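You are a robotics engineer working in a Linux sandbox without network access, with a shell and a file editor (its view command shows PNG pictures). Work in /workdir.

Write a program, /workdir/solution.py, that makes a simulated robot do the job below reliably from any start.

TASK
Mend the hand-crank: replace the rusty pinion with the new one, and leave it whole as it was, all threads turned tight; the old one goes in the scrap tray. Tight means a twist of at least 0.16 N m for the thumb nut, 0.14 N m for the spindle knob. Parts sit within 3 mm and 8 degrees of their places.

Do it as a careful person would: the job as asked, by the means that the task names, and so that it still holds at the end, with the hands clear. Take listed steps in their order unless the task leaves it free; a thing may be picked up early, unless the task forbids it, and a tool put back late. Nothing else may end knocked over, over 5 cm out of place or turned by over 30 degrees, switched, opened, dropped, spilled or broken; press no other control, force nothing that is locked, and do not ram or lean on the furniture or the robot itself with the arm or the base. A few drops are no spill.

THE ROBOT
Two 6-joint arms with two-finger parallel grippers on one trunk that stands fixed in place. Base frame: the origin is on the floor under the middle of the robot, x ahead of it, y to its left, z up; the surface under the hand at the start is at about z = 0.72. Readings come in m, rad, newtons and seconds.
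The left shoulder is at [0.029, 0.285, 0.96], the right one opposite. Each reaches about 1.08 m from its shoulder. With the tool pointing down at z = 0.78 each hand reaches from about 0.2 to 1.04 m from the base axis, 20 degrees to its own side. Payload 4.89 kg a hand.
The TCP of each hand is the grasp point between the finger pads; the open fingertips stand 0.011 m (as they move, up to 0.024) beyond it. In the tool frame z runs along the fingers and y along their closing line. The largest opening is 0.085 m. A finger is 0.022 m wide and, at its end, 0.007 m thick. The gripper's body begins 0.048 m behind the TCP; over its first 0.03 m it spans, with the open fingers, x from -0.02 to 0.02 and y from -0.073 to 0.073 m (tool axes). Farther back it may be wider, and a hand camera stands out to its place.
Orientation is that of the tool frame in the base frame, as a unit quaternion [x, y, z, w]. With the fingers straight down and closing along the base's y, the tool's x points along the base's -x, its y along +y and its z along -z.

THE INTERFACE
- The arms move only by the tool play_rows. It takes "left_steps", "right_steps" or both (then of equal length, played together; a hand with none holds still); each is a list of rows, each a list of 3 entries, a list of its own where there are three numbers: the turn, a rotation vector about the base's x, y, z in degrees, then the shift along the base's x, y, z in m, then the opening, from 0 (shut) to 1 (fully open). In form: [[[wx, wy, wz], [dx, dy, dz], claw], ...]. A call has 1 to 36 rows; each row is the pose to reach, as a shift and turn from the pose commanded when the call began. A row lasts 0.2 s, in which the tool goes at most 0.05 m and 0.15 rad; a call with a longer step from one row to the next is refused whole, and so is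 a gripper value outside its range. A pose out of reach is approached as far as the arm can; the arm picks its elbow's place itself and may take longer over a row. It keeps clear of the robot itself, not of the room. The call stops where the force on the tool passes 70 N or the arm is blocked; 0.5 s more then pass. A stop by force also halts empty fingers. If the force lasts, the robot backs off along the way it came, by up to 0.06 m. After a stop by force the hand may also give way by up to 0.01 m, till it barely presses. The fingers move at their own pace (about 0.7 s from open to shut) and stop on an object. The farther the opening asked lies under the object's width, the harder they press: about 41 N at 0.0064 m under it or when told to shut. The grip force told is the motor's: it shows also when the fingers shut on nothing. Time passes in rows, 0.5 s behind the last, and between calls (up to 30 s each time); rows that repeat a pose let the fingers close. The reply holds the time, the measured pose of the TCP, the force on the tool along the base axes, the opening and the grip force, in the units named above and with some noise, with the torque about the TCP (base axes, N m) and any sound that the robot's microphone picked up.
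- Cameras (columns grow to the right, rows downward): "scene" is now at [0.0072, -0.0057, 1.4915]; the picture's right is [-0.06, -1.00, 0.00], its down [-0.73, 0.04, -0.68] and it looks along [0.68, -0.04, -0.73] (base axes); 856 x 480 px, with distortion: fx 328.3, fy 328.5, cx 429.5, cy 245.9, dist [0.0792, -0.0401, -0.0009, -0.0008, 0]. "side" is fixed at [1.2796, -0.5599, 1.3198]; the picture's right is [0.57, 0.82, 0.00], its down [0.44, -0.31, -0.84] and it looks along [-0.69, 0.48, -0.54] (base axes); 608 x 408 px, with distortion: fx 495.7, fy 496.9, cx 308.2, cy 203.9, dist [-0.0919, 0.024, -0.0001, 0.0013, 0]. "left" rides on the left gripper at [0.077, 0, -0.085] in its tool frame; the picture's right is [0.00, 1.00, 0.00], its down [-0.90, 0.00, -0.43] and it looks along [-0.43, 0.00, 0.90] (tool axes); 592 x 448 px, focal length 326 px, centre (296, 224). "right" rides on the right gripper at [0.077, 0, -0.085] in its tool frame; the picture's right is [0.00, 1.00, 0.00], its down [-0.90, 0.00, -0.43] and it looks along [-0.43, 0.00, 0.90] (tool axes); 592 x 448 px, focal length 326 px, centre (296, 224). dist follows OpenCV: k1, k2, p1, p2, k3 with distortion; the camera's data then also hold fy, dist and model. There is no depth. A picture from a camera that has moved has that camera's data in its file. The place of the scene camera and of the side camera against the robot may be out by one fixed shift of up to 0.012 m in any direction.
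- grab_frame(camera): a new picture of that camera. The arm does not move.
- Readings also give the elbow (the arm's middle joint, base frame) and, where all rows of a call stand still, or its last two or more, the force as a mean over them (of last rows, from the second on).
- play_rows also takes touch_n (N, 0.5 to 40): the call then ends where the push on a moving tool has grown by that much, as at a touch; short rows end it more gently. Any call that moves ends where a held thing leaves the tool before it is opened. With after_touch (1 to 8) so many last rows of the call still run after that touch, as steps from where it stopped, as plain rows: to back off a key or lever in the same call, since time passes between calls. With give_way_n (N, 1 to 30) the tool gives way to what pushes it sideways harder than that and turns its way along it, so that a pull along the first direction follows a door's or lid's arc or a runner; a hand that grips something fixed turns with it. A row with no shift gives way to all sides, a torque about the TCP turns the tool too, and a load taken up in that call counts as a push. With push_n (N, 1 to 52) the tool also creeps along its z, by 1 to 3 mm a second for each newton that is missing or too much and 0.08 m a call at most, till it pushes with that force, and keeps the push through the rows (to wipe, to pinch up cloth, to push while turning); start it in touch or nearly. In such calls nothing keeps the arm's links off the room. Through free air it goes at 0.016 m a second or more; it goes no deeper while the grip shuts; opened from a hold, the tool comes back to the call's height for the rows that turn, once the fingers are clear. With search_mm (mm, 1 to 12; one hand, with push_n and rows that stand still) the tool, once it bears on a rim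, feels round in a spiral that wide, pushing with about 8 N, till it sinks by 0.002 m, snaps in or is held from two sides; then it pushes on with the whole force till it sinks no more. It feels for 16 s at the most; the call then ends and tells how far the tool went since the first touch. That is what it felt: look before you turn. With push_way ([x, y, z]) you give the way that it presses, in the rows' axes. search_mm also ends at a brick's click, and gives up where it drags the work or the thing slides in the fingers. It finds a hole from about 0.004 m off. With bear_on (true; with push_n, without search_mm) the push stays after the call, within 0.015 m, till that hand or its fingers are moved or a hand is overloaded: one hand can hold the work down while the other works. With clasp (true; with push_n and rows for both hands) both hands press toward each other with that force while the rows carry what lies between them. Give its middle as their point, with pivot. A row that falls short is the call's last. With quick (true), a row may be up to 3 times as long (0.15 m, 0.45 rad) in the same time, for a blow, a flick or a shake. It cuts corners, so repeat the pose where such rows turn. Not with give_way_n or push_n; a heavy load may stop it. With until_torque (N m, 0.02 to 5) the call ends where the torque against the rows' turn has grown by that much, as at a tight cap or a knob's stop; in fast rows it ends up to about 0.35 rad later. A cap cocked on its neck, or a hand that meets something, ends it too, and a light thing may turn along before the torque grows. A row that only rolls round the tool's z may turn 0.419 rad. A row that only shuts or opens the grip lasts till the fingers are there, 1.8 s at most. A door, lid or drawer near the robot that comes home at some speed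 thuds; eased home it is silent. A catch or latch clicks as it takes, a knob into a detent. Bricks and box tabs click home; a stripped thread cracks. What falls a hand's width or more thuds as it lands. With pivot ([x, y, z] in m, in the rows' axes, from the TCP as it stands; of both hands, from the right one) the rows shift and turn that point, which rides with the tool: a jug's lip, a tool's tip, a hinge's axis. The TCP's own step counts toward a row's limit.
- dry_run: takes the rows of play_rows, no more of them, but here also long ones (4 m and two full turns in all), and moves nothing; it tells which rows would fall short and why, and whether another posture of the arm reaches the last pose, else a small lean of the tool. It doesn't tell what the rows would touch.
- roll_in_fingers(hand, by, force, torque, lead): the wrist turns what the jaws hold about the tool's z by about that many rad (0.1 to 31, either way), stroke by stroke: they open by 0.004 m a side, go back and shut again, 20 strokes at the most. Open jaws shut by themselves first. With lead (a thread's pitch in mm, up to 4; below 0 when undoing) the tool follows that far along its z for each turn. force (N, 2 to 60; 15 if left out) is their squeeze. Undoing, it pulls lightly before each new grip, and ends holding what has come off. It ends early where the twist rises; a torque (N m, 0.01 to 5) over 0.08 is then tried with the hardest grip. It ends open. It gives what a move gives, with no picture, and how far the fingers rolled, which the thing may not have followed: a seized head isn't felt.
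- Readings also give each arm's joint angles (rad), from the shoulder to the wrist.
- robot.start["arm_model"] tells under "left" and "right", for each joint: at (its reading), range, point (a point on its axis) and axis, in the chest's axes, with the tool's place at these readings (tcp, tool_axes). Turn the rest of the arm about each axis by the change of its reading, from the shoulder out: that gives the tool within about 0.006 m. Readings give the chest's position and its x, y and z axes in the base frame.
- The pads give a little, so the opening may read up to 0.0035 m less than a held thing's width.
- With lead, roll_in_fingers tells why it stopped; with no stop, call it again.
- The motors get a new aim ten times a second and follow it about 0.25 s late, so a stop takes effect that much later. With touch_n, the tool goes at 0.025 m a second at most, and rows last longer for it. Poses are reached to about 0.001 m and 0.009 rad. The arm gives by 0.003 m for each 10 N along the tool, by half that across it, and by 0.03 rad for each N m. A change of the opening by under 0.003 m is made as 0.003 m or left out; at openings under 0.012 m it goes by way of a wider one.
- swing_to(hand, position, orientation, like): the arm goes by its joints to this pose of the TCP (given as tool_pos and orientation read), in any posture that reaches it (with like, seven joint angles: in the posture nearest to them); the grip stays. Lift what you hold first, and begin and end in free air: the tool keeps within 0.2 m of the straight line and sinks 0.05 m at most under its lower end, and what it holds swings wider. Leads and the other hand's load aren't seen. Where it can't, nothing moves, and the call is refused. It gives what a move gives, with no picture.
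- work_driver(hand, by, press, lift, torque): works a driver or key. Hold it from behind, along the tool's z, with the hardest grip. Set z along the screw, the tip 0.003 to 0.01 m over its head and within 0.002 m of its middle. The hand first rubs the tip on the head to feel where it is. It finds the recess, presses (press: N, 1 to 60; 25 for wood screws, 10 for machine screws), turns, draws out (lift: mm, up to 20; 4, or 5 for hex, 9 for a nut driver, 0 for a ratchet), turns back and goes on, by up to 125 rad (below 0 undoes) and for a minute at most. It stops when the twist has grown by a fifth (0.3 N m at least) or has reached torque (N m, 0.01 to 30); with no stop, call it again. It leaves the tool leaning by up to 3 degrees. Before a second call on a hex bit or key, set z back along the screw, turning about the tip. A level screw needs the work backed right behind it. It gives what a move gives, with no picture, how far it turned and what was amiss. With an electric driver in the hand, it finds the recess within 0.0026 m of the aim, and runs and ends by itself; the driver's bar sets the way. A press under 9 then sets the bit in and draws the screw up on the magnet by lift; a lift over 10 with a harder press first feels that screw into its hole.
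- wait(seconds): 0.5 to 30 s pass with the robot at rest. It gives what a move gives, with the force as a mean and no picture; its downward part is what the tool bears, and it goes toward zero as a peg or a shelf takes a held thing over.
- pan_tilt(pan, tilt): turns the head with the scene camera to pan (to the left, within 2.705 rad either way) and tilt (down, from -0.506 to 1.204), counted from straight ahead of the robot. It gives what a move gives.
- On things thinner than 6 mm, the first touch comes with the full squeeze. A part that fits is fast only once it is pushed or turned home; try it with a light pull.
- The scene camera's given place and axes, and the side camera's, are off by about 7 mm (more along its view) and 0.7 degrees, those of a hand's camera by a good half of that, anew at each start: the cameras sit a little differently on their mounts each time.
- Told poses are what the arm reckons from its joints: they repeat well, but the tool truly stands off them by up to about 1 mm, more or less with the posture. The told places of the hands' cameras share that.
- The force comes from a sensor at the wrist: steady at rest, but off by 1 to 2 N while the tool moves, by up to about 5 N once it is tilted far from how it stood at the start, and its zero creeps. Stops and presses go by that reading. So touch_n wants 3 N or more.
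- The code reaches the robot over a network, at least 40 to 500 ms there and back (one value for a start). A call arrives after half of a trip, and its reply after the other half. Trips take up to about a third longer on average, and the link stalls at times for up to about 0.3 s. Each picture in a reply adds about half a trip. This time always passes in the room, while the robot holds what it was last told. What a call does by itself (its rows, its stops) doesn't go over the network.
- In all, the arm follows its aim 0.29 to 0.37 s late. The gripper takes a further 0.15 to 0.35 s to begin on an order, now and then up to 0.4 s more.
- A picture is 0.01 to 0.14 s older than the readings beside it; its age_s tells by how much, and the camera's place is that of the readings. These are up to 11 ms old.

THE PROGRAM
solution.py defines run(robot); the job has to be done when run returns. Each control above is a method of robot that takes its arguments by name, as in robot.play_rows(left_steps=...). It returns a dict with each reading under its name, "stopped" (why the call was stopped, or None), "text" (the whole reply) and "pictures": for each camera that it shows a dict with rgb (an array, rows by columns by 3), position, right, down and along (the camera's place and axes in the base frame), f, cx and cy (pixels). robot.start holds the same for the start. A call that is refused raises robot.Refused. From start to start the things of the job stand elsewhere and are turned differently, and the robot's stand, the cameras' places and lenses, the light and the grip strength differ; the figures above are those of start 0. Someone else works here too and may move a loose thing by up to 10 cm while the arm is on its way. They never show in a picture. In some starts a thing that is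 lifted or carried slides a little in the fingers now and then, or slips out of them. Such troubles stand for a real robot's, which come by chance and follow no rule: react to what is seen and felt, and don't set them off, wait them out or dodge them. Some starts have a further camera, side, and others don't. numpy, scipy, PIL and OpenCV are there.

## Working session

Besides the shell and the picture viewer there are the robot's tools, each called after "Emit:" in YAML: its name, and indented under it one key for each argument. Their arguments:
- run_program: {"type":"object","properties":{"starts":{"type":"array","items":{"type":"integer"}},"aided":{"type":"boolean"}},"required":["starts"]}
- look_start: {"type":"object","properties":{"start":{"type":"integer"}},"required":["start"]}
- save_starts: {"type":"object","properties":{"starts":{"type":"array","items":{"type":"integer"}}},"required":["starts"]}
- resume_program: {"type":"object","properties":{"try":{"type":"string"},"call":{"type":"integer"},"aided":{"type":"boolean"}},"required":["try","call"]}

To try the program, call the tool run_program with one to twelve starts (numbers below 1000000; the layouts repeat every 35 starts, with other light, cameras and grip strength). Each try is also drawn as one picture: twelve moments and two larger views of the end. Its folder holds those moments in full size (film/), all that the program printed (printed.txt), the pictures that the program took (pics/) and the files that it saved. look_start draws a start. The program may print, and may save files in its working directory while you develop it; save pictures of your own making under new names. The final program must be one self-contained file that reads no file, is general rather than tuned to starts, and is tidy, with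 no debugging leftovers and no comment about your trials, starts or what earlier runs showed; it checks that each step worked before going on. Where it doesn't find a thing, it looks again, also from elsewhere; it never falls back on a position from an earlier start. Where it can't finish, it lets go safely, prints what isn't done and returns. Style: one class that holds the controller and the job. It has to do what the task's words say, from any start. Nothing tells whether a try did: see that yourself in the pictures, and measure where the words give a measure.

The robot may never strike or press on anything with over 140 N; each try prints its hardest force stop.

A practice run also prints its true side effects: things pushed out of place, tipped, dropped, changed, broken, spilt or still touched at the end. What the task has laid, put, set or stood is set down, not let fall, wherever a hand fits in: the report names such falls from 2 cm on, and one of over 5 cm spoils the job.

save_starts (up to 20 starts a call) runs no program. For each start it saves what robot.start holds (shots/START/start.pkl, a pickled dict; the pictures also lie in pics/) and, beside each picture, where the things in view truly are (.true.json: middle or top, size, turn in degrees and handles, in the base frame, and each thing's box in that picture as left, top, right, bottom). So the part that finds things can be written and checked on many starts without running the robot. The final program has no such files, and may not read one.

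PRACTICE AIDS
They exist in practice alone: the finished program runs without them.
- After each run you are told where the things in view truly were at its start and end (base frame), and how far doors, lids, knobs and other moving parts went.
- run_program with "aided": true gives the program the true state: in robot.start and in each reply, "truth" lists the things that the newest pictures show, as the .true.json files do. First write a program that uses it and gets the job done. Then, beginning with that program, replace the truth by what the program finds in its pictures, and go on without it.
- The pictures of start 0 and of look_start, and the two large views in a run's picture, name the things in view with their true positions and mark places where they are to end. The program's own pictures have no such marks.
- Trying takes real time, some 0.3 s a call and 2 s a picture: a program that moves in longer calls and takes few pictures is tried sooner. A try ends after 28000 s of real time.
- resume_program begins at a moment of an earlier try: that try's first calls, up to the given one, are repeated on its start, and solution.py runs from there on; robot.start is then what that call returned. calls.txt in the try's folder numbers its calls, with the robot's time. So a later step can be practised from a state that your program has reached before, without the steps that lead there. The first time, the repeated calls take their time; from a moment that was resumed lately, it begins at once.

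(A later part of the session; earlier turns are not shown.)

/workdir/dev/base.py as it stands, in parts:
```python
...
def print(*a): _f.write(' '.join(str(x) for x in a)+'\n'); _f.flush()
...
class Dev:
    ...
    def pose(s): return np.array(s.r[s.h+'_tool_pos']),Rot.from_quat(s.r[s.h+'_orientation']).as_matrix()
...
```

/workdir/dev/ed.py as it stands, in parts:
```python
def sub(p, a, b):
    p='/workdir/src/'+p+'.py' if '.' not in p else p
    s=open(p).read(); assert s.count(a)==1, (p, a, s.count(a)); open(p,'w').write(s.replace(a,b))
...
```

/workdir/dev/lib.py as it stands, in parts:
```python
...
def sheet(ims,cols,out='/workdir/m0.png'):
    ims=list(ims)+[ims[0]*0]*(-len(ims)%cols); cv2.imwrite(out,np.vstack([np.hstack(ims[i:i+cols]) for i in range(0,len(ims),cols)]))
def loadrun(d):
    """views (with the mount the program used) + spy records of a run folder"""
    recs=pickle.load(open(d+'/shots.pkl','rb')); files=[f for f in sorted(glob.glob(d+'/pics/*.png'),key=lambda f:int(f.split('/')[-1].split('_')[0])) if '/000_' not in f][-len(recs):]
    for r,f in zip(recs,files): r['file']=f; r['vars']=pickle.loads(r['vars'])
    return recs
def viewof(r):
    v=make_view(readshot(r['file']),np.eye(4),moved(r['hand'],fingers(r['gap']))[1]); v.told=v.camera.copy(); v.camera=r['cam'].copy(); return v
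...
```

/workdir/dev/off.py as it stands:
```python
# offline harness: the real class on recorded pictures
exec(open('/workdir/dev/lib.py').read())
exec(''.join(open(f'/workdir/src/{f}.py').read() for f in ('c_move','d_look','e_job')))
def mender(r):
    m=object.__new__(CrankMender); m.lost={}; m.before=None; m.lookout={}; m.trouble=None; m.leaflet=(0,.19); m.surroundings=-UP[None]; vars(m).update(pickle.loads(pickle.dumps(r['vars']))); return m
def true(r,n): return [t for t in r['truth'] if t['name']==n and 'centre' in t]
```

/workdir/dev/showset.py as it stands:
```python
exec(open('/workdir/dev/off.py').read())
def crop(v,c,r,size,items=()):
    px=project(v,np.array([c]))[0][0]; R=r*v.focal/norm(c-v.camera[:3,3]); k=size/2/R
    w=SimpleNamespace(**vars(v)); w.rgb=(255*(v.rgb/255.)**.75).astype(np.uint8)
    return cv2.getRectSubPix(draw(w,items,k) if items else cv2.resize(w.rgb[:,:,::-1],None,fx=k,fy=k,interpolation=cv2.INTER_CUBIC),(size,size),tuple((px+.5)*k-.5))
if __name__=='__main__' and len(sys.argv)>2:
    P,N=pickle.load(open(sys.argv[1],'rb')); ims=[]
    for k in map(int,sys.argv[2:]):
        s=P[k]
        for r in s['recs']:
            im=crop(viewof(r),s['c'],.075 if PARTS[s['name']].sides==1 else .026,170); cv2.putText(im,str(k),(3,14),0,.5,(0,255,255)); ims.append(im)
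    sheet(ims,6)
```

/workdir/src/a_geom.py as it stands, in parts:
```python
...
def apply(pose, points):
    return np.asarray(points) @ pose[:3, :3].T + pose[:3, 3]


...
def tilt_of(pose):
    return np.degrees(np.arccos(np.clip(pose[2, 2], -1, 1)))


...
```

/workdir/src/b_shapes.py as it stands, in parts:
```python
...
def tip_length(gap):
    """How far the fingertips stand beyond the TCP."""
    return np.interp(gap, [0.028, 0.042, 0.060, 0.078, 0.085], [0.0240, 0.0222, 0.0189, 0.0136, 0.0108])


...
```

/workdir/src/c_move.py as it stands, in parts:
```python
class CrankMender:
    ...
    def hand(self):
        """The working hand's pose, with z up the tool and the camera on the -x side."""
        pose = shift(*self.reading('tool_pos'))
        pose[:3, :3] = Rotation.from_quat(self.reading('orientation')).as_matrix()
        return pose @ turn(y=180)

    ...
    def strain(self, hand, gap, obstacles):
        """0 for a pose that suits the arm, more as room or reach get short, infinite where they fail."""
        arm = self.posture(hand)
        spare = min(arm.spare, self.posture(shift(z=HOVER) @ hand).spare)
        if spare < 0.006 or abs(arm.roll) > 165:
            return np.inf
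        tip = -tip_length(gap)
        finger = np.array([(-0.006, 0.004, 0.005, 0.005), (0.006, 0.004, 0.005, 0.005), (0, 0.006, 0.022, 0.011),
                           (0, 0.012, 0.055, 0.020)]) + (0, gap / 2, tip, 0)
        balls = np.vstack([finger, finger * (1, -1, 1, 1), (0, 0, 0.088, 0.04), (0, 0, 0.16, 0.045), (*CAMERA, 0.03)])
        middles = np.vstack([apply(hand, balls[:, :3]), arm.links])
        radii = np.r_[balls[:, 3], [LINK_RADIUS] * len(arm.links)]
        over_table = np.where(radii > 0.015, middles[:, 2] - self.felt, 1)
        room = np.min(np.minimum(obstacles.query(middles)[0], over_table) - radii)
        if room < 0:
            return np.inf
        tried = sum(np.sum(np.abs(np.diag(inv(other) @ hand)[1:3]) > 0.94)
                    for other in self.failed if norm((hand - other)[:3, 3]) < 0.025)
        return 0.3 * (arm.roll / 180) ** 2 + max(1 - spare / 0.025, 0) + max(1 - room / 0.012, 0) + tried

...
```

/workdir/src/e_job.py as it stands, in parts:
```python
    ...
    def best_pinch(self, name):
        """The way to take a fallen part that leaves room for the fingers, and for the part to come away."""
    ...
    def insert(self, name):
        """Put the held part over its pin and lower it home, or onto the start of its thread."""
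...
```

```bash
cd /workdir && cat dev/cv.py | head -30; grep -n "PIC 4[4-9]" data/r24/50/log.txt | cut -c1-160; ls dev; python3 dev/cv.py .05 "new pinion" r24/50 46 47 48 49
```

```text
# cv.py dir name radius ids... : crops round a part's true place
import sys; A=sys.argv[1:]; sys.argv=sys.argv[:1]
exec(open('/workdir/dev/showset.py').read())
ims=[]
for a in A:
    if '/' in a: R=loadrun('data/'+a); d=a
    elif a[0]=='.': rad=float(a)
    elif not a.isdigit(): n=a
    else:
        r=R[int(a)]; c=np.array(next(t for x in R[int(a)::-1] for t in true(x,n))['centre'])
        im=crop(viewof(r),c,rad,290); cv2.putText(im,d+' '+a,(3,14),0,.5,(0,255,255)); ims.append(im)
sheet(ims,4)
269:   PIC 44 overview knob[-1.5 -5.6 -1.5] dy0 tilt0; LOST new pinion [0.686, 0.035, 0.739] tilt110
272:   PIC 45 look_round knob[-1.5 -5.6 -1.5] dy0 tilt0; LOST new pinion [0.686, 0.035, 0.739] tilt110
274:   PIC 46 look_round knob[-1.5 -5.6 -1.5] dy0 tilt0; LOST new pinion [0.686, 0.035, 0.739] tilt110
276:   PIC 47 look_round knob[-1.5 -5.6 -1.5] dy0 tilt0; LOST new pinion [0.686, 0.035, 0.739] tilt110
283:   PIC 48 overview knob[-1.5 -5.6 -1.5] dy0 tilt0; new pinion[-1.  -0.  -0.8] dy-9 tilt110
286:   PIC 49 overview knob[-1.5 -5.6 -1.5] dy0 tilt0; new pinion[-1.  -0.  -0.8] dy-9 tilt110
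base.py
collect.py
cv.py
dimdefs.py
dims.py
e1.py
e10.py
e11.py
e2.py
e3.py
e4.py
e5.py
e6.py
e7.py
e8.py
e9.py
ed.py
eng.py
episodes.py
ik.py
lib.py
mkset.py
off.py
pv.py
qstat.py
shortstat.py
showset.py
spy.py
t_board.py
t_cal.py
t_clue.py
t_find.py
t_geo.py
t_pinch.py
t_reg.py
t_tray.py
vis.py
x_drop.py
x_prep.py
x_slip.py
x_small.py
```

View /workdir/m0.png

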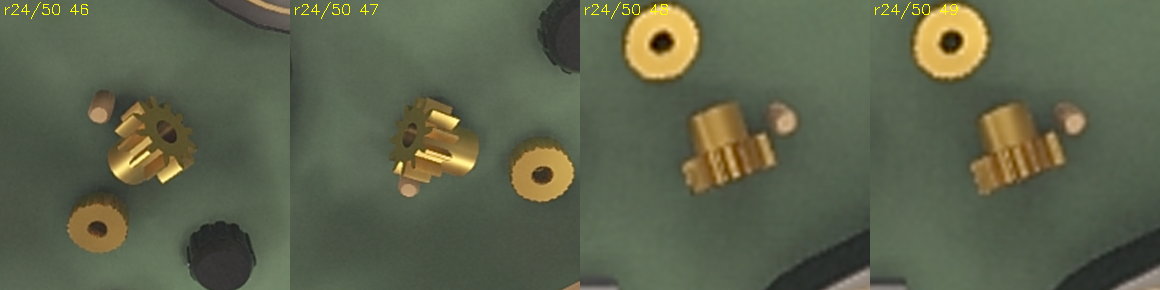

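```bash
cd /workdir && cat > /tmp/t_seq.py <<'E'
import sys; A=sys.argv[1:]; sys.argv=sys.argv[:1]
exec(open('/workdir/dev/showset.py').read())
R=loadrun('data/'+A[0]); r=R[int(A[1])]; name=A[2]; m=mender(r); m.failed=[]; pose=m.at[name]
for i in range(7):
    t=time.time(); h,w,g=m.best_pinch(name); rel=inv(pose)@h
    print(i,'w%.1f g%.1f lean%d rel%d'%(w*1e3,g*1e3,tilt_of(h),tilt_of(rel)),'close',np.round(h[:3,1],2),'appr',np.round(h[:3,2],2),'tip',np.round((apply(h,(0,0,-tip_length(g)))-pose[:3,3])*1e3),'%.1fs'%(time.time()-t)); m.failed.append(h)
E
python3 - <<'E'
import sys; sys.path.insert(0,'/workdir/dev')
exec(open('/workdir/dev/ed.py').read())
print(open('/workdir/dev/ed.py').read())
E
python3 /tmp/t_seq.py r24/50 49 "new pinion"
```

```text
def sub(p, a, b):
    p='/workdir/src/'+p+'.py' if '.' not in p else p
    s=open(p).read(); assert s.count(a)==1, (p, a, s.count(a)); open(p,'w').write(s.replace(a,b))
def between(p, a, b, new):
    p='/workdir/src/'+p+'.py' if '.' not in p else p
    s=open(p).read(); i=s.index(a); j=s.index(b,i) if b else len(s); open(p,'w').write(s[:i]+new+s[j:])

0 w27.0 g39.0 lean51 rel60 close [0.9  0.37 0.24] appr [ 0.15 -0.77  0.62] tip [-1.  4.  0.] 0.1s
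1 w27.0 g39.0 lean32 rel80 close [ 0.81  0.53 -0.24] appr [ 0.45 -0.3   0.84] tip [-2.  0. -3.] 0.2s
2 w27.0 g39.0 lean32 rel80 close [0.9  0.37 0.24] appr [-0.   -0.54  0.84] tip [ 1.  2. -3.] 1.3s
3 w27.0 g39.0 lean17 rel100 close [ 0.81  0.53 -0.24] appr [ 0.3  -0.02  0.96] tip [-0. -3. -6.] 3.2s
4 w27.0 g39.0 lean51 rel60 close [0.9  0.37 0.24] appr [ 0.15 -0.77  0.62] tip [-1.  4.  0.] 4.3s
5 w27.0 g39.0 lean32 rel80 close [ 0.81  0.53 -0.24] appr [ 0.45 -0.3   0.84] tip [-2.  0. -3.] 7.1s
6 w27.0 g39.0 lean17 rel100 close [0.9  0.37 0.24] appr [-0.15 -0.25  0.96] tip [ 3. -2. -6.] 9.9s
```

```bash
cd /workdir && python3 - <<'E'
exec(open('/workdir/dev/ed.py').read())
sub('c_move',"""        tried = sum(np.sum(np.abs(np.diag(inv(other) @ hand)[1:3]) > 0.94)
                    for other in self.failed if norm((hand - other)[:3, 3]) < 0.025)
""","""        tried = sum(2 * (abs(other[:3, 1] @ hand[:3, 1]) > 0.8) + (other[:3, 2] @ hand[:3, 2] > 0.94)
                    for other in self.failed if norm((hand - other)[:3, 3]) < 0.025)
""")
E
python3 /tmp/t_seq.py r24/50 49 "new pinion"
```

```text
0 w27.0 g39.0 lean51 rel60 close [0.9  0.37 0.24] appr [ 0.15 -0.77  0.62] tip [-1.  4.  0.] 0.1s
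1 w27.0 g39.0 lean33 rel92 close [ 0.69  0.55 -0.47] appr [0.56 0.01 0.83] tip [-5.  2.  2.] 2.1s
2 w27.0 g39.0 lean32 rel80 close [0.9  0.37 0.24] appr [-0.   -0.54  0.84] tip [ 1.  2. -3.] 4.4s
3 w27.0 g39.0 lean28 rel112 close [ 0.69  0.55 -0.47] appr [0.37 0.3  0.88] tip [-0. -6. -2.] 9.3s
4 w27.0 g39.0 lean51 rel60 close [0.9  0.37 0.24] appr [ 0.15 -0.77  0.62] tip [-1.  4.  0.] 10.6s
5 w23.0 g29.0 lean43 rel90 close [-0.44  0.83  0.34] appr [-0.45 -0.53  0.72] tip [ 6. -8.  0.] 11.8s
6 w27.0 g39.0 lean33 rel92 close [ 0.69  0.55 -0.47] appr [0.56 0.01 0.83] tip [-5.  2.  2.] 11.8s
```

```bash
cd /workdir && cat > /tmp/t_peg.py <<'E'
import sys; A=sys.argv[1:]; sys.argv=sys.argv[:1]
exec(open('/workdir/dev/showset.py').read())
ims=[]
for d in sorted(glob.glob('data/r23/*')):
    R=loadrun(d); c=[tuple(t['centre']) for r in R for t in true(r,'new pinion')]
    u=[c[0]]+[b for a,b in zip(c,c[1:]) if norm(np.subtract(a,b))>.003]
    k=[i for i,r in enumerate(R) if r['by']=='overview' and 'new pinion' in mender(r).mounted][0]
    print(d,u[:3]); ims.append(crop(viewof(R[k]),np.array(c[0]),.04,170))
sheet(ims,6)
E
python3 /tmp/t_peg.py
```

```text
data/r23/37 [(0.669, -0.071, 0.738), (0.843, 0.036, 0.808), (0.843, 0.036, 0.754)]
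data/r23/43 [(0.656, -0.156, 0.738), (0.797, -0.065, 0.808), (0.797, -0.064, 0.754)]
data/r23/44 [(0.639, -0.077, 0.738), (0.836, -0.087, 0.807), (0.837, -0.087, 0.754)]
data/r23/45 [(0.699, 0.068, 0.738), (0.878, 0.149, 0.807), (0.878, 0.149, 0.754)]
data/r23/47 [(0.664, -0.096, 0.738), (0.567, -0.08, 0.738), (0.864, 0.082, 0.807)]
data/r23/49 [(0.594, -0.239, 0.738), (0.768, -0.175, 0.807), (0.768, -0.174, 0.754)]
data/r23/51 [(0.7, 0.132, 0.738), (0.824, 0.07, 0.808), (0.695, 0.141, 0.738)]
data/r23/54 [(0.705, 0.117, 0.738), (0.822, 0.036, 0.808), (0.822, 0.035, 0.754)]
data/r23/56 [(0.579, -0.179, 0.738), (0.775, 0.019, 0.808), (0.774, 0.02, 0.754)]
data/r23/58 [(0.673, -0.207, 0.737), (0.872, -0.105, 0.738), (0.821, 0.0, 0.809)]
data/r23/60 [(0.638, -0.128, 0.738), (0.802, -0.028, 0.807), (0.802, -0.027, 0.754)]
data/r23/62 [(0.635, -0.125, 0.738), (0.821, 0.015, 0.809), (0.82, 0.015, 0.754)]
```

View /workdir/m0.png

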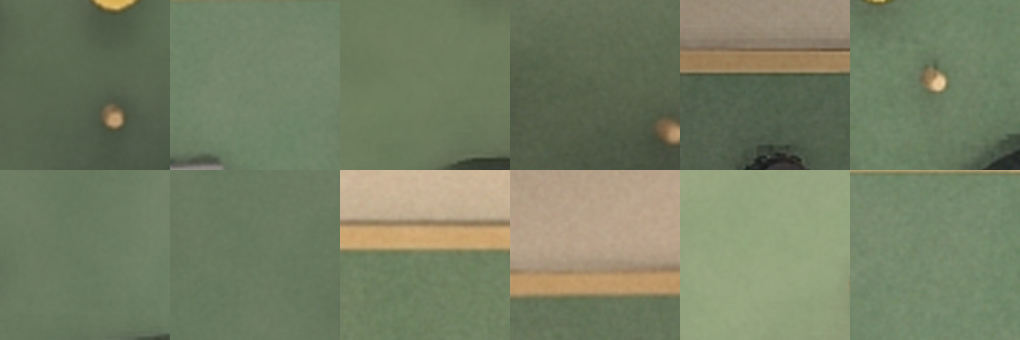

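```bash
cd /workdir && python3 - <<'E'
exec(open('/workdir/dev/ed.py').read())
sub('c_move',"2 * (abs(other[:3, 1] @ hand[:3, 1]) > 0.8) + (other[:3, 2] @ hand[:3, 2] > 0.94)","3 * (other[:3, 1] @ hand[:3, 1]) ** 2 + (other[:3, 2] @ hand[:3, 2] > 0.94)")
E
python3 /tmp/t_seq.py r24/50 49 "new pinion"; grep -n "PIC" data/r24/52/log.txt | tail -5 | cut -c1-200; python3 dev/t_pinch.py 'r24/*'
```

```text
0 w27.0 g39.0 lean51 rel60 close [0.9  0.37 0.24] appr [ 0.15 -0.77  0.62] tip [-1.  4.  0.] 0.1s
1 w27.0 g39.0 lean32 rel80 close [ 0.81  0.53 -0.24] appr [ 0.45 -0.3   0.84] tip [-2.  0. -3.] 4.7s
2 w27.0 g39.0 lean40 rel82 close [0.85 0.25 0.47] appr [-0.25 -0.6   0.76] tip [0. 6. 3.] 11.1s
3 w27.0 g39.0 lean28 rel112 close [ 0.69  0.55 -0.47] appr [0.37 0.3  0.88] tip [-0. -6. -2.] 11.6s
4 w23.0 g29.0 lean43 rel90 close [-0.44  0.83  0.34] appr [-0.45 -0.53  0.72] tip [ 6. -8.  0.] 11.6s
5 w16.5 g28.5 lean51 rel60 close [0.9  0.37 0.24] appr [ 0.15 -0.77  0.62] tip [  5. -10.  -1.] 11.4s
6 w27.0 g39.0 lean28 rel112 close [0.85 0.25 0.47] appr [-0.45 -0.13  0.88] tip [ 5. -3. -2.] 11.4s
734:   PIC 125 overview tray[-3.   4.6  0.3] dy1 tilt0; crank arm[-1.5  0.3  0.5] dy116 tilt157; front nut[-1.7  0.5  0.7] dy0 tilt0
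740:   PIC 126 overview tray[-3.   4.6  0.3] dy1 tilt0; crank arm[-1.5  0.3  0.5] dy116 tilt157
743:   PIC 127 overview tray[-3.   4.6  0.3] dy1 tilt0; crank arm[-1.5  0.3  0.5] dy116 tilt157
749:   PIC 128 overview tray[-3.   4.6  0.3] dy1 tilt0; crank arm[-1.5  0.3  0.5] dy116 tilt157
752:   PIC 129 overview tray[-3.   4.6  0.3] dy1 tilt0; crank arm[-1.5  0.3  0.5] dy116 tilt157; front nut[-1.7  0.8  0.7] dy0 tilt0
r24/36:26 arm t0 z44 lean0 rel0 w18+12 > lean0 t0 1s | r24/40:35 knob t175 z6 lean50 rel125 w28+12 > lean40 t85 1s
r24/40:40 knob t89 z12 lean20 rel69 w28+12 > lean40 t29 1s | r24/40:52 arm t101 z27 lean40 rel61 w18+12 > lean50 t11 1s
r24/40:71 pinion t29 z10 lean30 rel0 w17+12 > lean0 t0 1s | r24/41:30 arm t85 z14 lean40 rel45 w18+12 > lean46 t0 1s
r24/41:45 nut t0 z44 lean1 rel0 w23+12 > lean0 t0 1s | r24/41:56 pinion t24 z10 lean25 rel0 w17+12 > lean0 t0 1s
r24/41:96 arm t87 z25 lean40 rel47 w18+12 > lean47 t0 0s | r24/46:47 pinion t0 z11 lean0 rel0 w17+12 > lean0 t0 1s
r24/46:51 pinion t0 z4 lean0 rel0 w17+12 > lean0 t0 0s | r24/46:93 knob t1 z11 lean20 rel20 w28+12 > lean21 t0 1s
r24/50:48 pinion t109 z15 lean51 rel60 w27+12 > lean40 t20 0s | r24/52:40 pinion t110 z16 lean34 rel93 w27+12 > lean40 t53 1s
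r24/52:46 pinion t108 z16 lean33 rel79 w27+12 > lean40 t39 1s | r24/52:56 pinion t24 z9 lean25 rel0 w17+12 > lean0 t0 1s
r24/52:57 pinion t25 z0 lean26 rel0 w17+12 > lean0 t0 0s | r24/52:76 cover t9 z6 lean9 rel0 w82+3 > lean0 t0 0s
r24/52:104 arm t159 z64 lean36 rel150 w30+12 > lean25 t125 4s | r24/63:40 pinion t0 z11 lean1 rel0 w17+12 > lean0 t0 0s
r24/63:44 pinion t9 z6 lean10 rel0 w17+12 > lean0 t0 1s | r24/63:53 pinion t107 z15 lean50 rel57 w27+12 > lean40 t17 0s
r24/63:73 cover t22 z16 lean22 rel0 w82+3 > lean0 t0 0s | r24/64:44 pinion t0 z4 lean0 rel0 w17+12 > lean0 t0 1s
r24/64:53 pinion t0 z11 lean0 rel0 w17+12 > lean0 t0 0s | r24/64:72 cover t14 z10 lean14 rel0 w82+3 > lean0 t0 0s
r24/64:103 arm t96 z15 lean50 rel46 w18+12 > lean47 t0 0s | r24/65:29 arm t86 z14 lean52 rel36 w18+12 > lean35 t1 0s
r24/65:34 arm t87 z15 lean40 rel47 w18+12 > lean40 t7 0s | r24/65:53 pinion t15 z7 lean15 rel0 w17+12 > lean0 t0 0s
r24/65:62 pinion t0 z-6 lean0 rel0 w17+12 > lean0 t0 0s | r24/65:116 knob t48 z54 lean40 rel8 w28+12 > lean8 t0 0s
r24/66:31 nut t179 z12 lean50 rel130 w23+12 > lean40 t90 1s | r24/66:36 nut t90 z11 lean52 rel40 w23+12 > lean40 t0 0s
r24/66:59 pinion t25 z10 lean25 rel0 w17+12 > lean0 t0 1s | r24/66:92 arm t107 z22 lean24 rel88 w18+12 > lean45 t43 0s
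r24/66:98 arm t87 z15 lean30 rel57 w18+12 > lean50 t7 0s | r24/68:26 arm t86 z59 lean52 rel36 w18+12 > lean35 t1 1s
r24/69:25 arm t0 z10 lean0 rel0 w18+12 > lean0 t0 1s | r24/69:57 pinion t10 z6 lean10 rel0 w17+12 > lean0 t0 1s
r24/69:85 nut t178 z22 lean20 rel161 w23+12 > lean40 t121 1s | r24/69:101 nut t179 z11 lean50 rel129 w23+12 > lean40 t89 0s
r24/69:119 nut t178 z11 lean50 rel131 w23+12 > lean40 t91 0s | r24/69:125 nut t89 z10 lean10 rel79 w23+12 > lean40 t39 0s
```

```bash
cd /workdir && sed -i 's/sum(3 \* (other\[:3, 1\]/sum(4 * (other[:3, 1]/' src/c_move.py && grep -n "tried = " src/c_move.py && ./build.sh dev dev/x_slip.py && rm -rf src_r25 && cp -r src src_r25 && df -h . | tail -1
```

```text
123:        tried = sum(4 * (other[:3, 1] @ hand[:3, 1]) ** 2 + (other[:3, 2] @ hand[:3, 2] > 0.94)
1626 solution.py
/dev/vda        252G   11G   72G  13% /
```

Emit:
run_program:
  starts: [36,50,52,63,68,70,72,73,77,83,85,88]
  aided: true

```text
start 36: the program ran to its end; ended at 3230 s after 1419 calls; force stops 0; side effects: none; picture: runs/025_start36/film.png
truly, at the start (base frame, m): crank back plate middle [0.675, -0.135, 0.769], turned 0.0 degrees; large gear middle [0.662, -0.135, 0.772], turned 0.0 degrees; new pinion middle [0.509, -0.201, 0.738], turned -172.0 degrees; gear cover middle [0.675, -0.135, 0.758], turned 0.0 degrees; crank arm middle [0.662, -0.105, 0.807], turned 0.0 degrees; thumb nut middle [0.604, -0.135, 0.778], turned 0.0 degrees; thumb nut middle [0.746, -0.135, 0.778], turned 0.0 degrees; spindle knob middle [0.662, -0.135, 0.809], turned 0.0 degrees; scrap tray top [0.868, -0.076, 0.731], turned -82.0 degrees; crank leaflet middle [0.705, 0.17, 0.853], turned 3.0 degrees; green felt board middle [0.719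, -0.117, 0.73], turned -2.0 degrees; scrap tray middle [0.868, -0.076, 0.738], turned -82.0 degrees
truly, at the end (base frame, m): crank back plate middle [0.675, -0.135, 0.769], turned 0.0 degrees; large gear middle [0.662, -0.136, 0.772], turned 0.0 degrees; new pinion middle [0.711, -0.135, 0.754], turned 73.0 degrees; gear cover middle [0.675, -0.136, 0.758], turned 0.0 degrees; crank arm middle [0.855, -0.197, 0.749], turned -91.0 degrees; thumb nut middle [0.692, -0.027, 0.733], turned 171.0 degrees; thumb nut middle [0.646, 0.003, 0.733], turned 102.0 degrees; spindle knob middle [0.445, -0.164, 0.734], turned 88.0 degrees; rusty pinion middle [0.868, -0.077, 0.742], turned 37.0 degrees; scrap tray top [0.868, -0.076, 0.731], turned -82.0 degrees
Stopped because the front nut is nowhere to be seen. Not done: put on the front nut, put on the rear nut, put on the crank arm, put on the knob.
cpu 226 wall 09:16:22+5210 ['DROP', 't378 crank arm x', 'DROP', 't679 rear nut x', 'DROP', 't1099 new pinion x', 'DROP', 't1288 front nut x', 't1407 front nut is nowhere to be seen', 't1538 front nut is nowhere to be seen', 't1678 front nut is nowhere to be seen', 't1821 front nut is nowhere to be seen', 't1945 front nut is nowhere to be seen', 't2075 front nut is nowhere to be seen', 't2218 front nut is nowhere to be seen', 't2359 front nut is nowhere to be seen', 't2500 front nut is nowhere to be seen', 't2642 front nut is nowhere to be seen', 't2786 front nut is nowhere to be seen', 't2930 front nut is nowhere to be seen', 't3073 front nut is nowhere to be seen', 't3217 front nut is nowhere to be seen']

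start 50: the program ran to its end; ended at 2339 s after 657 calls; force stops 0; side effects: hc worn was dropped, not set down; picture: runs/025_start50/film.png
truly, at the start (base frame, m): crank back plate middle [0.795, 0.157, 0.769], turned 7.0 degrees; large gear middle [0.782, 0.155, 0.772], turned 7.0 degrees; new pinion middle [0.656, -0.006, 0.738], turned -80.0 degrees; gear cover middle [0.795, 0.157, 0.758], turned 7.0 degrees; crank arm middle [0.778, 0.185, 0.807], turned 7.0 degrees; thumb nut middle [0.724, 0.148, 0.778], turned 7.0 degrees; thumb nut middle [0.865, 0.166, 0.778], turned 7.0 degrees; spindle knob middle [0.782, 0.155, 0.809], turned 7.0 degrees; scrap tray top [0.969, 0.178, 0.731], turned 166.0 degrees; teal pile middle [0.391, 0.073, 0.77], turned 6.0 degrees; crank leaflet middle [0.885, 0.372, 0.853], turned 3.0 degrees; folded baby t-shirt middle [0.392, 0.08, 0.75], turned 7.0 degrees; folded baby t-shirt middle [0.391, 0.075, 0.73], turned 5.0 degrees
truly, at the end (base frame, m): crank back plate middle [0.795, 0.157, 0.769], turned 7.0 degrees; large gear middle [0.782, 0.156, 0.772], turned 7.0 degrees; new pinion middle [0.83, 0.161, 0.754], turned 171.0 degrees; gear cover middle [0.795, 0.157, 0.758], turned 7.0 degrees; crank arm middle [0.779, 0.186, 0.807], turned 6.0 degrees; thumb nut middle [0.725, 0.148, 0.778], turned 74.0 degrees; thumb nut middle [0.865, 0.166, 0.778], turned -77.0 degrees; spindle knob middle [0.782, 0.155, 0.809], turned 164.0 degrees; rusty pinion middle [0.943, 0.162, 0.742], turned 122.0 degrees; scrap tray top [0.969, 0.178, 0.731], turned 166.0 degrees
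cpu 167 wall 09:15:21+4968 ['DROP', 't336 knob x', 'DROP', 't977 rusty pinion x', 'DROP', 't1019 new pinion x', 't1095 new pinion may not be standing yet', 'DROP', 't1736 crank arm x', 't1834 crank arm may not be standing yet', 't2017 crank arm may not be standing yet']

start 52: the program ran to its end; ended at 2467 s after 837 calls; force stops 0; side effects: none; picture: runs/025_start52/film.png
truly, at the start (base frame, m): crank back plate middle [0.752, -0.055, 0.769], turned 40.0 degrees; large gear middle [0.742, -0.063, 0.772], turned 40.0 degrees; new pinion middle [0.598, -0.193, 0.736], turned -73.0 degrees; gear cover middle [0.752, -0.055, 0.758], turned 40.0 degrees; crank arm middle [0.723, -0.04, 0.807], turned 40.0 degrees; thumb nut middle [0.698, -0.101, 0.778], turned 40.0 degrees; thumb nut middle [0.806, -0.009, 0.778], turned 40.0 degrees; spindle knob middle [0.742, -0.063, 0.809], turned 40.0 degrees; scrap tray top [0.943, 0.047, 0.731], turned -165.0 degrees; crank leaflet middle [0.793, 0.241, 0.853], turned -6.0 degrees; teal pile middle [0.325, 0.0, 0.77], turned -2.0 degrees
truly, at the end (base frame, m): crank back plate middle [0.752, -0.055, 0.769], turned 40.0 degrees; large gear middle [0.743, -0.064, 0.772], turned 40.0 degrees; new pinion middle [0.78, -0.033, 0.754], turned -125.0 degrees; gear cover middle [0.753, -0.055, 0.758], turned 40.0 degrees; crank arm middle [0.724, -0.04, 0.807], turned 38.0 degrees; thumb nut middle [0.698, -0.101, 0.778], turned 76.0 degrees; thumb nut middle [0.806, -0.009, 0.778], turned -14.0 degrees; spindle knob middle [0.742, -0.064, 0.809], turned 173.0 degrees; rusty pinion middle [0.944, 0.048, 0.742], turned 57.0 degrees; scrap tray top [0.943, 0.047, 0.731], turned -165.0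 degrees
cpu 135 wall 09:15:52+5226 ['DROP', 't906 rusty pinion x', 't959 rusty pinion cannot be got at', 't1046 rusty pinion may not be standing yet', 't1126 rusty pinion may not be standing yet', 'DROP', 't1348 cover x', 'DROP', 't1954 crank arm x', 't2030 crank arm may not be standing yet', 't2106 crank arm has slipped out of the fingers']

start 63: the program ran to its end; ended at 3578 s after 1386 calls; force stops 0; side effects: none; picture: runs/025_start63/film.png
truly, at the start (base frame, m): crank back plate middle [0.787, -0.096, 0.769], turned 17.0 degrees; large gear middle [0.775, -0.1, 0.772], turned 17.0 degrees; new pinion middle [0.59, -0.14, 0.738], turned 79.0 degrees; gear cover middle [0.787, -0.096, 0.758], turned 17.0 degrees; crank arm middle [0.766, -0.071, 0.807], turned 17.0 degrees; thumb nut middle [0.719, -0.117, 0.778], turned 17.0 degrees; thumb nut middle [0.855, -0.075, 0.778], turned 17.0 degrees; spindle knob middle [0.775, -0.1, 0.809], turned 17.0 degrees; scrap tray top [0.965, -0.213, 0.731], turned -6.0 degrees; crank leaflet middle [0.821, 0.148, 0.853], turned -7.0 degrees; green felt board middle [0.773, -0.131, 0.73], turned -6.0 degrees; teal pile middle [0.31, -0.057, 0.77], turned -6.0 degrees; folded baby t-shirt middle [0.312, -0.05, 0.75], turned -6.0 degrees; folded baby t-shirt middle [0.31, -0.054, 0.73], turned -7.0 degrees
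truly, at the end (base frame, m): crank back plate middle [0.784, -0.094, 0.769], turned 19.0 degrees; large gear middle [0.772, -0.098, 0.772], turned 19.0 degrees; new pinion middle [0.818, -0.083, 0.754], turned -87.0 degrees; gear cover middle [0.784, -0.094, 0.758], turned 19.0 degrees; crank arm middle [0.825, -0.209, 0.749], turned -97.0 degrees; thumb nut middle [0.675, -0.003, 0.733], turned -56.0 degrees; thumb nut middle [0.852, -0.071, 0.778], turned 80.0 degrees; spindle knob middle [0.653, -0.129, 0.734], turned -5.0 degrees; rusty pinion middle [0.966, -0.215, 0.742], turned -22.0 degrees; scrap tray top [0.965, -0.213, 0.731], turned -6.0 degrees
Stopped because the rear nut is nowhere to be seen. Not done: put on the rear nut, put on the crank arm, put on the knob.
cpu 253 wall 09:15:49+6058 ['DROP', 't984 rusty pinion x', 'DROP', 't1159 new pinion x', 't1242 new pinion may not be standing yet', 'DROP', 't1386 cover x', 't1578 front nut has slipped out of the fingers', 'DROP', 't1936 rear nut x', 't2151 rear nut does not come away', 't2243 rear nut does not come away', 't2335 rear nut does not come away', 't2427 rear nut is nowhere to be seen', 't2531 rear nut is nowhere to be seen', 't2647 rear nut is nowhere to be seen', 't2745 rear nut does not come away', 't2948 rear nut does not come away', 't3045 rear nut is not between the fingers', 't3208 rear nut is not between the fingers', 't3297 rear nut is not between the fingers', 't3395 rear nut does not come away', 't3488 rear nut is nowhere to be seen', 't3572 rear nut is nowhere to be seen']

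start 68: the program ran to its end; ended at 3536 s after 1112 calls; force stops 0; side effects: none; picture: runs/025_start68/film.png
truly, at the start (base frame, m): crank back plate middle [0.679, -0.08, 0.769], turned -27.0 degrees; large gear middle [0.667, -0.074, 0.772], turned -27.0 degrees; new pinion middle [0.547, -0.232, 0.738], turned -21.0 degrees; gear cover middle [0.679, -0.08, 0.758], turned -27.0 degrees; crank arm middle [0.681, -0.047, 0.807], turned -27.0 degrees; thumb nut middle [0.616, -0.047, 0.778], turned -27.0 degrees; thumb nut middle [0.742, -0.112, 0.778], turned -27.0 degrees; spindle knob middle [0.667, -0.074, 0.809], turned -27.0 degrees; scrap tray top [0.921, -0.197, 0.731], turned -4.0 degrees; crank leaflet middle [0.692, 0.166, 0.853], turned -8.0 degrees
truly, at the end (base frame, m): crank back plate middle [0.68, -0.079, 0.769], turned -27.0 degrees; large gear middle [0.668, -0.073, 0.772], turned -28.0 degrees; new pinion middle [0.711, -0.095, 0.754], turned -42.0 degrees; gear cover middle [0.679, -0.079, 0.758], turned -27.0 degrees; crank arm middle [0.683, -0.047, 0.807], turned -29.0 degrees; thumb nut middle [0.617, -0.046, 0.778], turned 51.0 degrees; thumb nut middle [0.743, -0.112, 0.778], turned 132.0 degrees; spindle knob middle [0.669, -0.073, 0.809], turned -26.0 degrees; rusty pinion middle [0.922, -0.197, 0.742], turned 29.0 degrees; scrap tray top [0.921, -0.197, 0.731], turned -5.0 degrees
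cpu 579 wall 09:15:22+7053 ['DROP', 't376 crank arm x', 't474 crank arm may not be standing yet', 't820 crank arm may not be standing yet', 't906 crank arm may not be standing yet', 't991 crank arm may not be standing yet', 't1278 crank arm cannot be got at', 't1548 crank arm may not be standing yet', 'DROP', 't2018 front nut x', 'DROP', 't2448 front nut x', 'DROP', 't2744 rear nut x', 'DROP', 't3065 crank arm x', 'DROP', 't3224 knob x']

start 70: the program ran to its end; ended at 927 s after 286 calls; force stops 0; side effects: none; picture: runs/025_start70/film.png
truly, at the start (base frame, m): crank back plate middle [0.71, -0.102, 0.769], turned 34.0 degrees; large gear middle [0.699, -0.109, 0.772], turned 34.0 degrees; new pinion middle [0.551, -0.199, 0.738], turned 106.0 degrees; gear cover middle [0.71, -0.102, 0.758], turned 34.0 degrees; crank arm middle [0.682, -0.084, 0.807], turned 34.0 degrees; thumb nut middle [0.651, -0.141, 0.778], turned 34.0 degrees; thumb nut middle [0.769, -0.062, 0.778], turned 34.0 degrees; spindle knob middle [0.699, -0.109, 0.809], turned 34.0 degrees; scrap tray top [0.906, -0.069, 0.731], turned 33.0 degrees; crank leaflet middle [0.814, 0.183, 0.853], turned -7.0 degrees; green felt board middle [0.773, -0.094, 0.73], turned -6.0 degrees; teal pile middle [0.31, -0.023, 0.77], turned -6.0 degrees; folded baby t-shirt middle [0.312, -0.016, 0.75], turned -5.0 degrees; scrap tray middle [0.906, -0.069, 0.738], turned 33.0 degrees; folded baby t-shirt middle [0.31, -0.02, 0.73], turned -7.0 degrees
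truly, at the end (base frame, m): crank back plate middle [0.71, -0.102, 0.769], turned 34.0 degrees; large gear middle [0.699, -0.109, 0.772], turned 34.0 degrees; new pinion middle [0.551, -0.199, 0.738], turned 106.0 degrees; gear cover middle [0.71, -0.102, 0.758], turned 34.0 degrees; crank arm middle [0.497, -0.137, 0.749], turned -141.0 degrees; thumb nut middle [0.74, -0.148, 0.749], turned 178.0 degrees; thumb nut middle [0.769, -0.062, 0.778], turned 34.0 degrees; spindle knob middle [0.919, -0.175, 0.734], turned -36.0 degrees; scrap tray top [0.906, -0.069, 0.731], turned 33.0 degrees
Stopped because the hand has no room or reach there. Not done: take off the rear nut, take off the front nut, take off the cover, scrap the rusty pinion, put on the new pinion, put on the cover, put on the front nut, put on the rear nut, put on the crank arm, put on the knob.
cpu 67 wall 09:16:23+1783 ['DROP', 't372 crank arm x', 'DROP', 't678 rear nut x', 't718 hand has no room or reach there', 't772 hand has no room or reach there', 't783 hand has no room or reach there', 't795 hand has no room or reach there', 't808 hand has no room or reach there', 't821 hand has no room or reach there', 't832 hand has no room or reach there', 't845 hand has no room or reach there', 't857 hand has no room or reach there', 't869 hand has no room or reach there', 't882 hand has no room or reach there', 't895 hand has no room or reach there', 't907 hand has no room or reach there', 't919 hand has no room or reach there']

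start 72: the program ran to its end; ended at 3313 s after 915 calls; force stops 0; side effects: none; picture: runs/025_start72/film.png
truly, at the start (base frame, m): crank back plate middle [0.824, 0.029, 0.769], turned 0.0 degrees; new pinion middle [0.669, -0.071, 0.738], turned 157.0 degrees; gear cover middle [0.824, 0.029, 0.758], turned 0.0 degrees; crank arm middle [0.811, 0.059, 0.807], turned 0.0 degrees; thumb nut middle [0.753, 0.029, 0.778], turned 0.0 degrees; thumb nut middle [0.895, 0.029, 0.778], turned 0.0 degrees; spindle knob middle [0.811, 0.029, 0.809], turned 0.0 degrees; scrap tray top [1.022, 0.026, 0.731], turned -64.0 degrees; teal pile middle [0.393, 0.036, 0.77], turned -4.0 degrees; folded baby t-shirt middle [0.396, 0.043, 0.75], turned -4.0 degrees; folded baby t-shirt middle [0.394, 0.039, 0.73], turned -5.0 degrees
truly, at the end (base frame, m): crank back plate middle [0.808, 0.039, 0.769], turned -1.0 degrees; large gear middle [0.794, 0.039, 0.772], turned -1.0 degrees; new pinion middle [0.843, 0.038, 0.754], turned 162.0 degrees; gear cover middle [0.807, 0.038, 0.758], turned -1.0 degrees; crank arm middle [0.795, 0.069, 0.807], turned -2.0 degrees; thumb nut middle [0.737, 0.04, 0.778], turned -37.0 degrees; thumb nut middle [0.879, 0.037, 0.778], turned -55.0 degrees; spindle knob middle [0.795, 0.039, 0.809], turned -63.0 degrees; rusty pinion middle [1.024, 0.024, 0.742], turned -67.0 degrees; scrap tray top [1.022, 0.026, 0.731], turned -64.0 degrees
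cpu 344 wall 09:16:18+6514 ['DROP', 't455 crank arm x', 't551 crank arm may not be standing yet', 't652 crank arm may not be standing yet', 't785 crank arm may not be standing yet', 't917 crank arm may not be standing yet', 'DROP', 't1570 cover x', 'DROP', 't1884 cover x', 't2025 cover is not where it was', 'DROP', 't2659 crank arm x', 't2950 crank arm may not be standing yet']

start 73: the program ran to its end; ended at 2228 s after 718 calls; force stops 0; side effects: none; picture: runs/025_start73/film.png
truly, at the start (base frame, m): crank back plate middle [0.688, -0.01, 0.769], turned 18.0 degrees; large gear middle [0.676, -0.015, 0.772], turned 18.0 degrees; new pinion middle [0.551, -0.076, 0.738], turned -41.0 degrees; gear cover middle [0.688, -0.01, 0.758], turned 18.0 degrees; crank arm middle [0.666, 0.014, 0.807], turned 18.0 degrees; thumb nut middle [0.621, -0.033, 0.778], turned 18.0 degrees; thumb nut middle [0.755, 0.012, 0.778], turned 18.0 degrees; spindle knob middle [0.676, -0.015, 0.809], turned 18.0 degrees; scrap tray top [0.956, -0.08, 0.731], turned 4.0 degrees; crank leaflet middle [0.682, 0.253, 0.853], turned 10.0 degrees; green felt board middle [0.753, -0.033, 0.73], turned 4.0 degrees
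truly, at the end (base frame, m): crank back plate middle [0.688, -0.011, 0.769], turned 19.0 degrees; large gear middle [0.676, -0.015, 0.772], turned 19.0 degrees; new pinion middle [0.721, 0.0, 0.754], turned -57.0 degrees; gear cover middle [0.688, -0.011, 0.758], turned 19.0 degrees; crank arm middle [0.666, 0.014, 0.807], turned 17.0 degrees; thumb nut middle [0.62, -0.033, 0.778], turned -8.0 degrees; thumb nut middle [0.755, 0.012, 0.778], turned -54.0 degrees; spindle knob middle [0.675, -0.015, 0.809], turned -78.0 degrees; rusty pinion middle [0.955, -0.08, 0.742], turned 37.0 degrees; scrap tray top [0.956, -0.08, 0.731], turned 4.0 degrees
cpu 98 wall 09:15:23+5069 ['DROP', 't320 knob x', 't465 knob may not be standing yet', 't537 knob may not be standing yet', 'DROP', 't1250 cover x', 'DROP', 't1860 crank arm x']

start 77: the program ran to its end; ended at 1930 s after 524 calls; force stops 0; side effects: none; picture: runs/025_start77/film.png
truly, at the start (base frame, m): crank back plate middle [0.733, -0.099, 0.769], turned 19.0 degrees; large gear middle [0.72, -0.103, 0.772], turned 19.0 degrees; new pinion middle [0.591, -0.238, 0.738], turned -136.0 degrees; gear cover middle [0.733, -0.099, 0.758], turned 19.0 degrees; crank arm middle [0.711, -0.075, 0.807], turned 19.0 degrees; thumb nut middle [0.666, -0.122, 0.778], turned 19.0 degrees; thumb nut middle [0.8, -0.076, 0.778], turned 19.0 degrees; spindle knob middle [0.72, -0.103, 0.809], turned 19.0 degrees; scrap tray top [0.975, -0.2, 0.731], turned -1.0 degrees; crank leaflet middle [0.768, 0.151, 0.853], turned -4.0 degrees; teal pile middle [0.308, -0.089, 0.77], turned -1.0 degrees; folded baby t-shirt middle [0.31, -0.082, 0.75], turned -1.0 degrees
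truly, at the end (base frame, m): crank back plate middle [0.733, -0.1, 0.769], turned 19.0 degrees; large gear middle [0.72, -0.104, 0.772], turned 19.0 degrees; new pinion middle [0.766, -0.088, 0.754], turned -116.0 degrees; gear cover middle [0.733, -0.1, 0.758], turned 19.0 degrees; crank arm middle [0.711, -0.075, 0.807], turned 17.0 degrees; thumb nut middle [0.665, -0.123, 0.778], turned -63.0 degrees; thumb nut middle [0.8, -0.077, 0.778], turned -35.0 degrees; spindle knob middle [0.72, -0.104, 0.809], turned 43.0 degrees; rusty pinion middle [0.976, -0.199, 0.742], turned 30.0 degrees; scrap tray top [0.975, -0.2, 0.731], turned -1.0 degrees
cpu 82 wall 09:16:20+4579 ['DROP', 't882 cover x', 'DROP', 't1056 cover x']

start 83: the program ran to its end; ended at 2362 s after 733 calls; force stops 0; side effects: none; picture: runs/025_start83/film.png
truly, at the start (base frame, m): crank back plate middle [0.708, 0.056, 0.769], turned -79.0 degrees; large gear middle [0.706, 0.069, 0.772], turned -79.0 degrees; new pinion middle [0.609, 0.214, 0.738], turned 13.0 degrees; gear cover middle [0.708, 0.056, 0.758], turned -79.0 degrees; crank arm middle [0.736, 0.075, 0.807], turned -79.0 degrees; thumb nut middle [0.695, 0.126, 0.778], turned -79.0 degrees; thumb nut middle [0.722, -0.013, 0.778], turned -79.0 degrees; spindle knob middle [0.706, 0.069, 0.809], turned -79.0 degrees; scrap tray top [0.696, -0.184, 0.731], turned -85.0 degrees; scrap tray middle [0.696, -0.184, 0.738], turned -85.0 degrees; yellow baby t-shirt middle [0.809, -0.451, 0.756], its own corners (two of the hem, then the upper outer ends) [[0.777, -0.473, 0.731], [0.756, -0.411, 0.726], [0.763, -0.395, 0.725], [0.878, -0.495, 0.725]], the middle of its top edge [0.794, -0.416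, 0.758], 21% lying open; pink washing basket middle [0.803, -0.446, 0.75], turned -85.0 degrees; green felt board middle [0.739, 0.02, 0.73], turned -85.0 degrees; teal pile middle [0.723, 0.489, 0.77], turned -85.0 degrees
truly, at the end (base frame, m): crank back plate middle [0.708, 0.056, 0.769], turned -79.0 degrees; large gear middle [0.705, 0.069, 0.772], turned -79.0 degrees; new pinion middle [0.715, 0.022, 0.754], turned 114.0 degrees; gear cover middle [0.708, 0.056, 0.758], turned -79.0 degrees; crank arm middle [0.735, 0.074, 0.807], turned -80.0 degrees; thumb nut middle [0.694, 0.126, 0.778], turned -102.0 degrees; thumb nut middle [0.721, -0.014, 0.778], turned -103.0 degrees; spindle knob middle [0.705, 0.069, 0.809], turned -77.0 degrees; rusty pinion middle [0.696, -0.184, 0.742], turned -148.0 degrees; scrap tray top [0.696, -0.184, 0.731], turned -85.0 degrees; teal pile middle [0.723, 0.489, 0.77], turned -85.0 degrees
cpu 96 wall 09:15:22+5141 ['t997 new pinion has slid in the fingers', 'DROP', 't1115 cover x', 't1505 rear nut has slipped out of the fingers', 't1584 rear nut may not be standing yet', 't1658 rear nut may not be standing yet', 'DROP', 't1947 crank arm x', 't2040 crank arm may not be standing yet']

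start 85: the program ran to its end; ended at 2363 s after 785 calls; force stops 0; side effects: hc worn was dropped, not set down; picture: runs/025_start85/film.png
truly, at the start (base frame, m): crank back plate middle [0.795, 0.157, 0.769], turned 7.0 degrees; large gear middle [0.782, 0.155, 0.772], turned 7.0 degrees; new pinion middle [0.656, -0.006, 0.738], turned -80.0 degrees; gear cover middle [0.795, 0.157, 0.758], turned 7.0 degrees; crank arm middle [0.778, 0.185, 0.807], turned 7.0 degrees; thumb nut middle [0.724, 0.148, 0.778], turned 7.0 degrees; thumb nut middle [0.865, 0.166, 0.778], turned 7.0 degrees; spindle knob middle [0.782, 0.155, 0.809], turned 7.0 degrees; scrap tray top [0.969, 0.178, 0.731], turned 166.0 degrees; teal pile middle [0.391, 0.073, 0.77], turned 6.0 degrees; crank leaflet middle [0.885, 0.372, 0.853], turned 3.0 degrees; folded baby t-shirt middle [0.392, 0.08, 0.75], turned 7.0 degrees; folded baby t-shirt middle [0.391, 0.075, 0.73], turned 5.0 degrees
truly, at the end (base frame, m): crank back plate middle [0.795, 0.157, 0.769], turned 7.0 degrees; large gear middle [0.782, 0.154, 0.772], turned 7.0 degrees; new pinion middle [0.83, 0.161, 0.754], turned -69.0 degrees; gear cover middle [0.795, 0.156, 0.758], turned 7.0 degrees; crank arm middle [0.851, 0.04, 0.749], turned -113.0 degrees; thumb nut middle [0.733, 0.13, 0.751], turned -57.0 degrees; thumb nut middle [0.865, 0.165, 0.778], turned -151.0 degrees; spindle knob middle [0.763, 0.075, 0.734], turned -110.0 degrees; rusty pinion middle [0.986, 0.157, 0.743], turned 89.0 degrees; scrap tray top [0.969, 0.178, 0.731], turned 166.0 degrees
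Stopped because the hand has no room or reach there. Not done: put on the rear nut, put on the crank arm, put on the knob.
cpu 157 wall 09:15:50+4544 ['DROP', 't357 knob x', 'DROP', 't924 front nut x', 't998 front nut has slipped out of the fingers', 't1086 front nut may not be standing yet', 'DROP', 't1168 cover x', 'DROP', 't1327 rusty pinion x', 'DROP', 't1443 cover x', 't1580 cover has slid in the fingers', 't1953 rear nut has slipped out of the fingers', 't2078 hand has no room or reach there', 't2141 hand has no room or reach there', 't2159 hand has no room or reach there', 't2177 hand has no room or reach there', 't2195 hand has no room or reach there', 't2213 hand has no room or reach there', 't2230 hand has no room or reach there', 't2248 hand has no room or reach there', 't2266 hand has no room or reach there', 't2284 hand has no room or reach there', 't2302 hand has no room or reach there', 't2320 hand has no room or reach there', 't2338 hand has no room or reach there', 't2356 hand has no room or reach there']

start 88: the program ran to its end; ended at 2186 s after 628 calls; force stops 0; side effects: none; picture: runs/025_start88/film.png
truly, at the start (base frame, m): crank back plate middle [0.708, -0.063, 0.769], turned 37.0 degrees; large gear middle [0.697, -0.071, 0.772], turned 37.0 degrees; new pinion middle [0.562, -0.115, 0.738], turned -1.0 degrees; gear cover middle [0.708, -0.063, 0.758], turned 37.0 degrees; crank arm middle [0.679, -0.047, 0.807], turned 37.0 degrees; thumb nut middle [0.651, -0.106, 0.778], turned 37.0 degrees; thumb nut middle [0.764, -0.02, 0.778], turned 37.0 degrees; spindle knob middle [0.697, -0.071, 0.809], turned 37.0 degrees; scrap tray top [0.907, -0.073, 0.731], turned 174.0 degrees; crank leaflet middle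 [0.824, 0.215, 0.853], turned 3.0 degrees; green felt board middle [0.762, -0.067, 0.73], turned -1.0 degrees
truly, at the end (base frame, m): crank back plate middle [0.707, -0.064, 0.769], turned 37.0 degrees; large gear middle [0.697, -0.072, 0.772], turned 38.0 degrees; new pinion middle [0.735, -0.042, 0.754], turned 20.0 degrees; gear cover middle [0.707, -0.064, 0.758], turned 38.0 degrees; crank arm middle [0.679, -0.048, 0.807], turned 36.0 degrees; thumb nut middle [0.651, -0.107, 0.778], turned -102.0 degrees; thumb nut middle [0.764, -0.021, 0.778], turned 72.0 degrees; spindle knob middle [0.697, -0.072, 0.809], turned 66.0 degrees; rusty pinion middle [0.907, -0.074, 0.742], turned 37.0 degrees; scrap tray top [0.907, -0.073, 0.731], turned 174.0 degrees
cpu 132 wall 09:15:51+5011 ['DROP', 't370 crank arm x', 'DROP', 't777 rear nut x', 'DROP', 't1280 cover x', 't1874 crank arm is not where it was']
```

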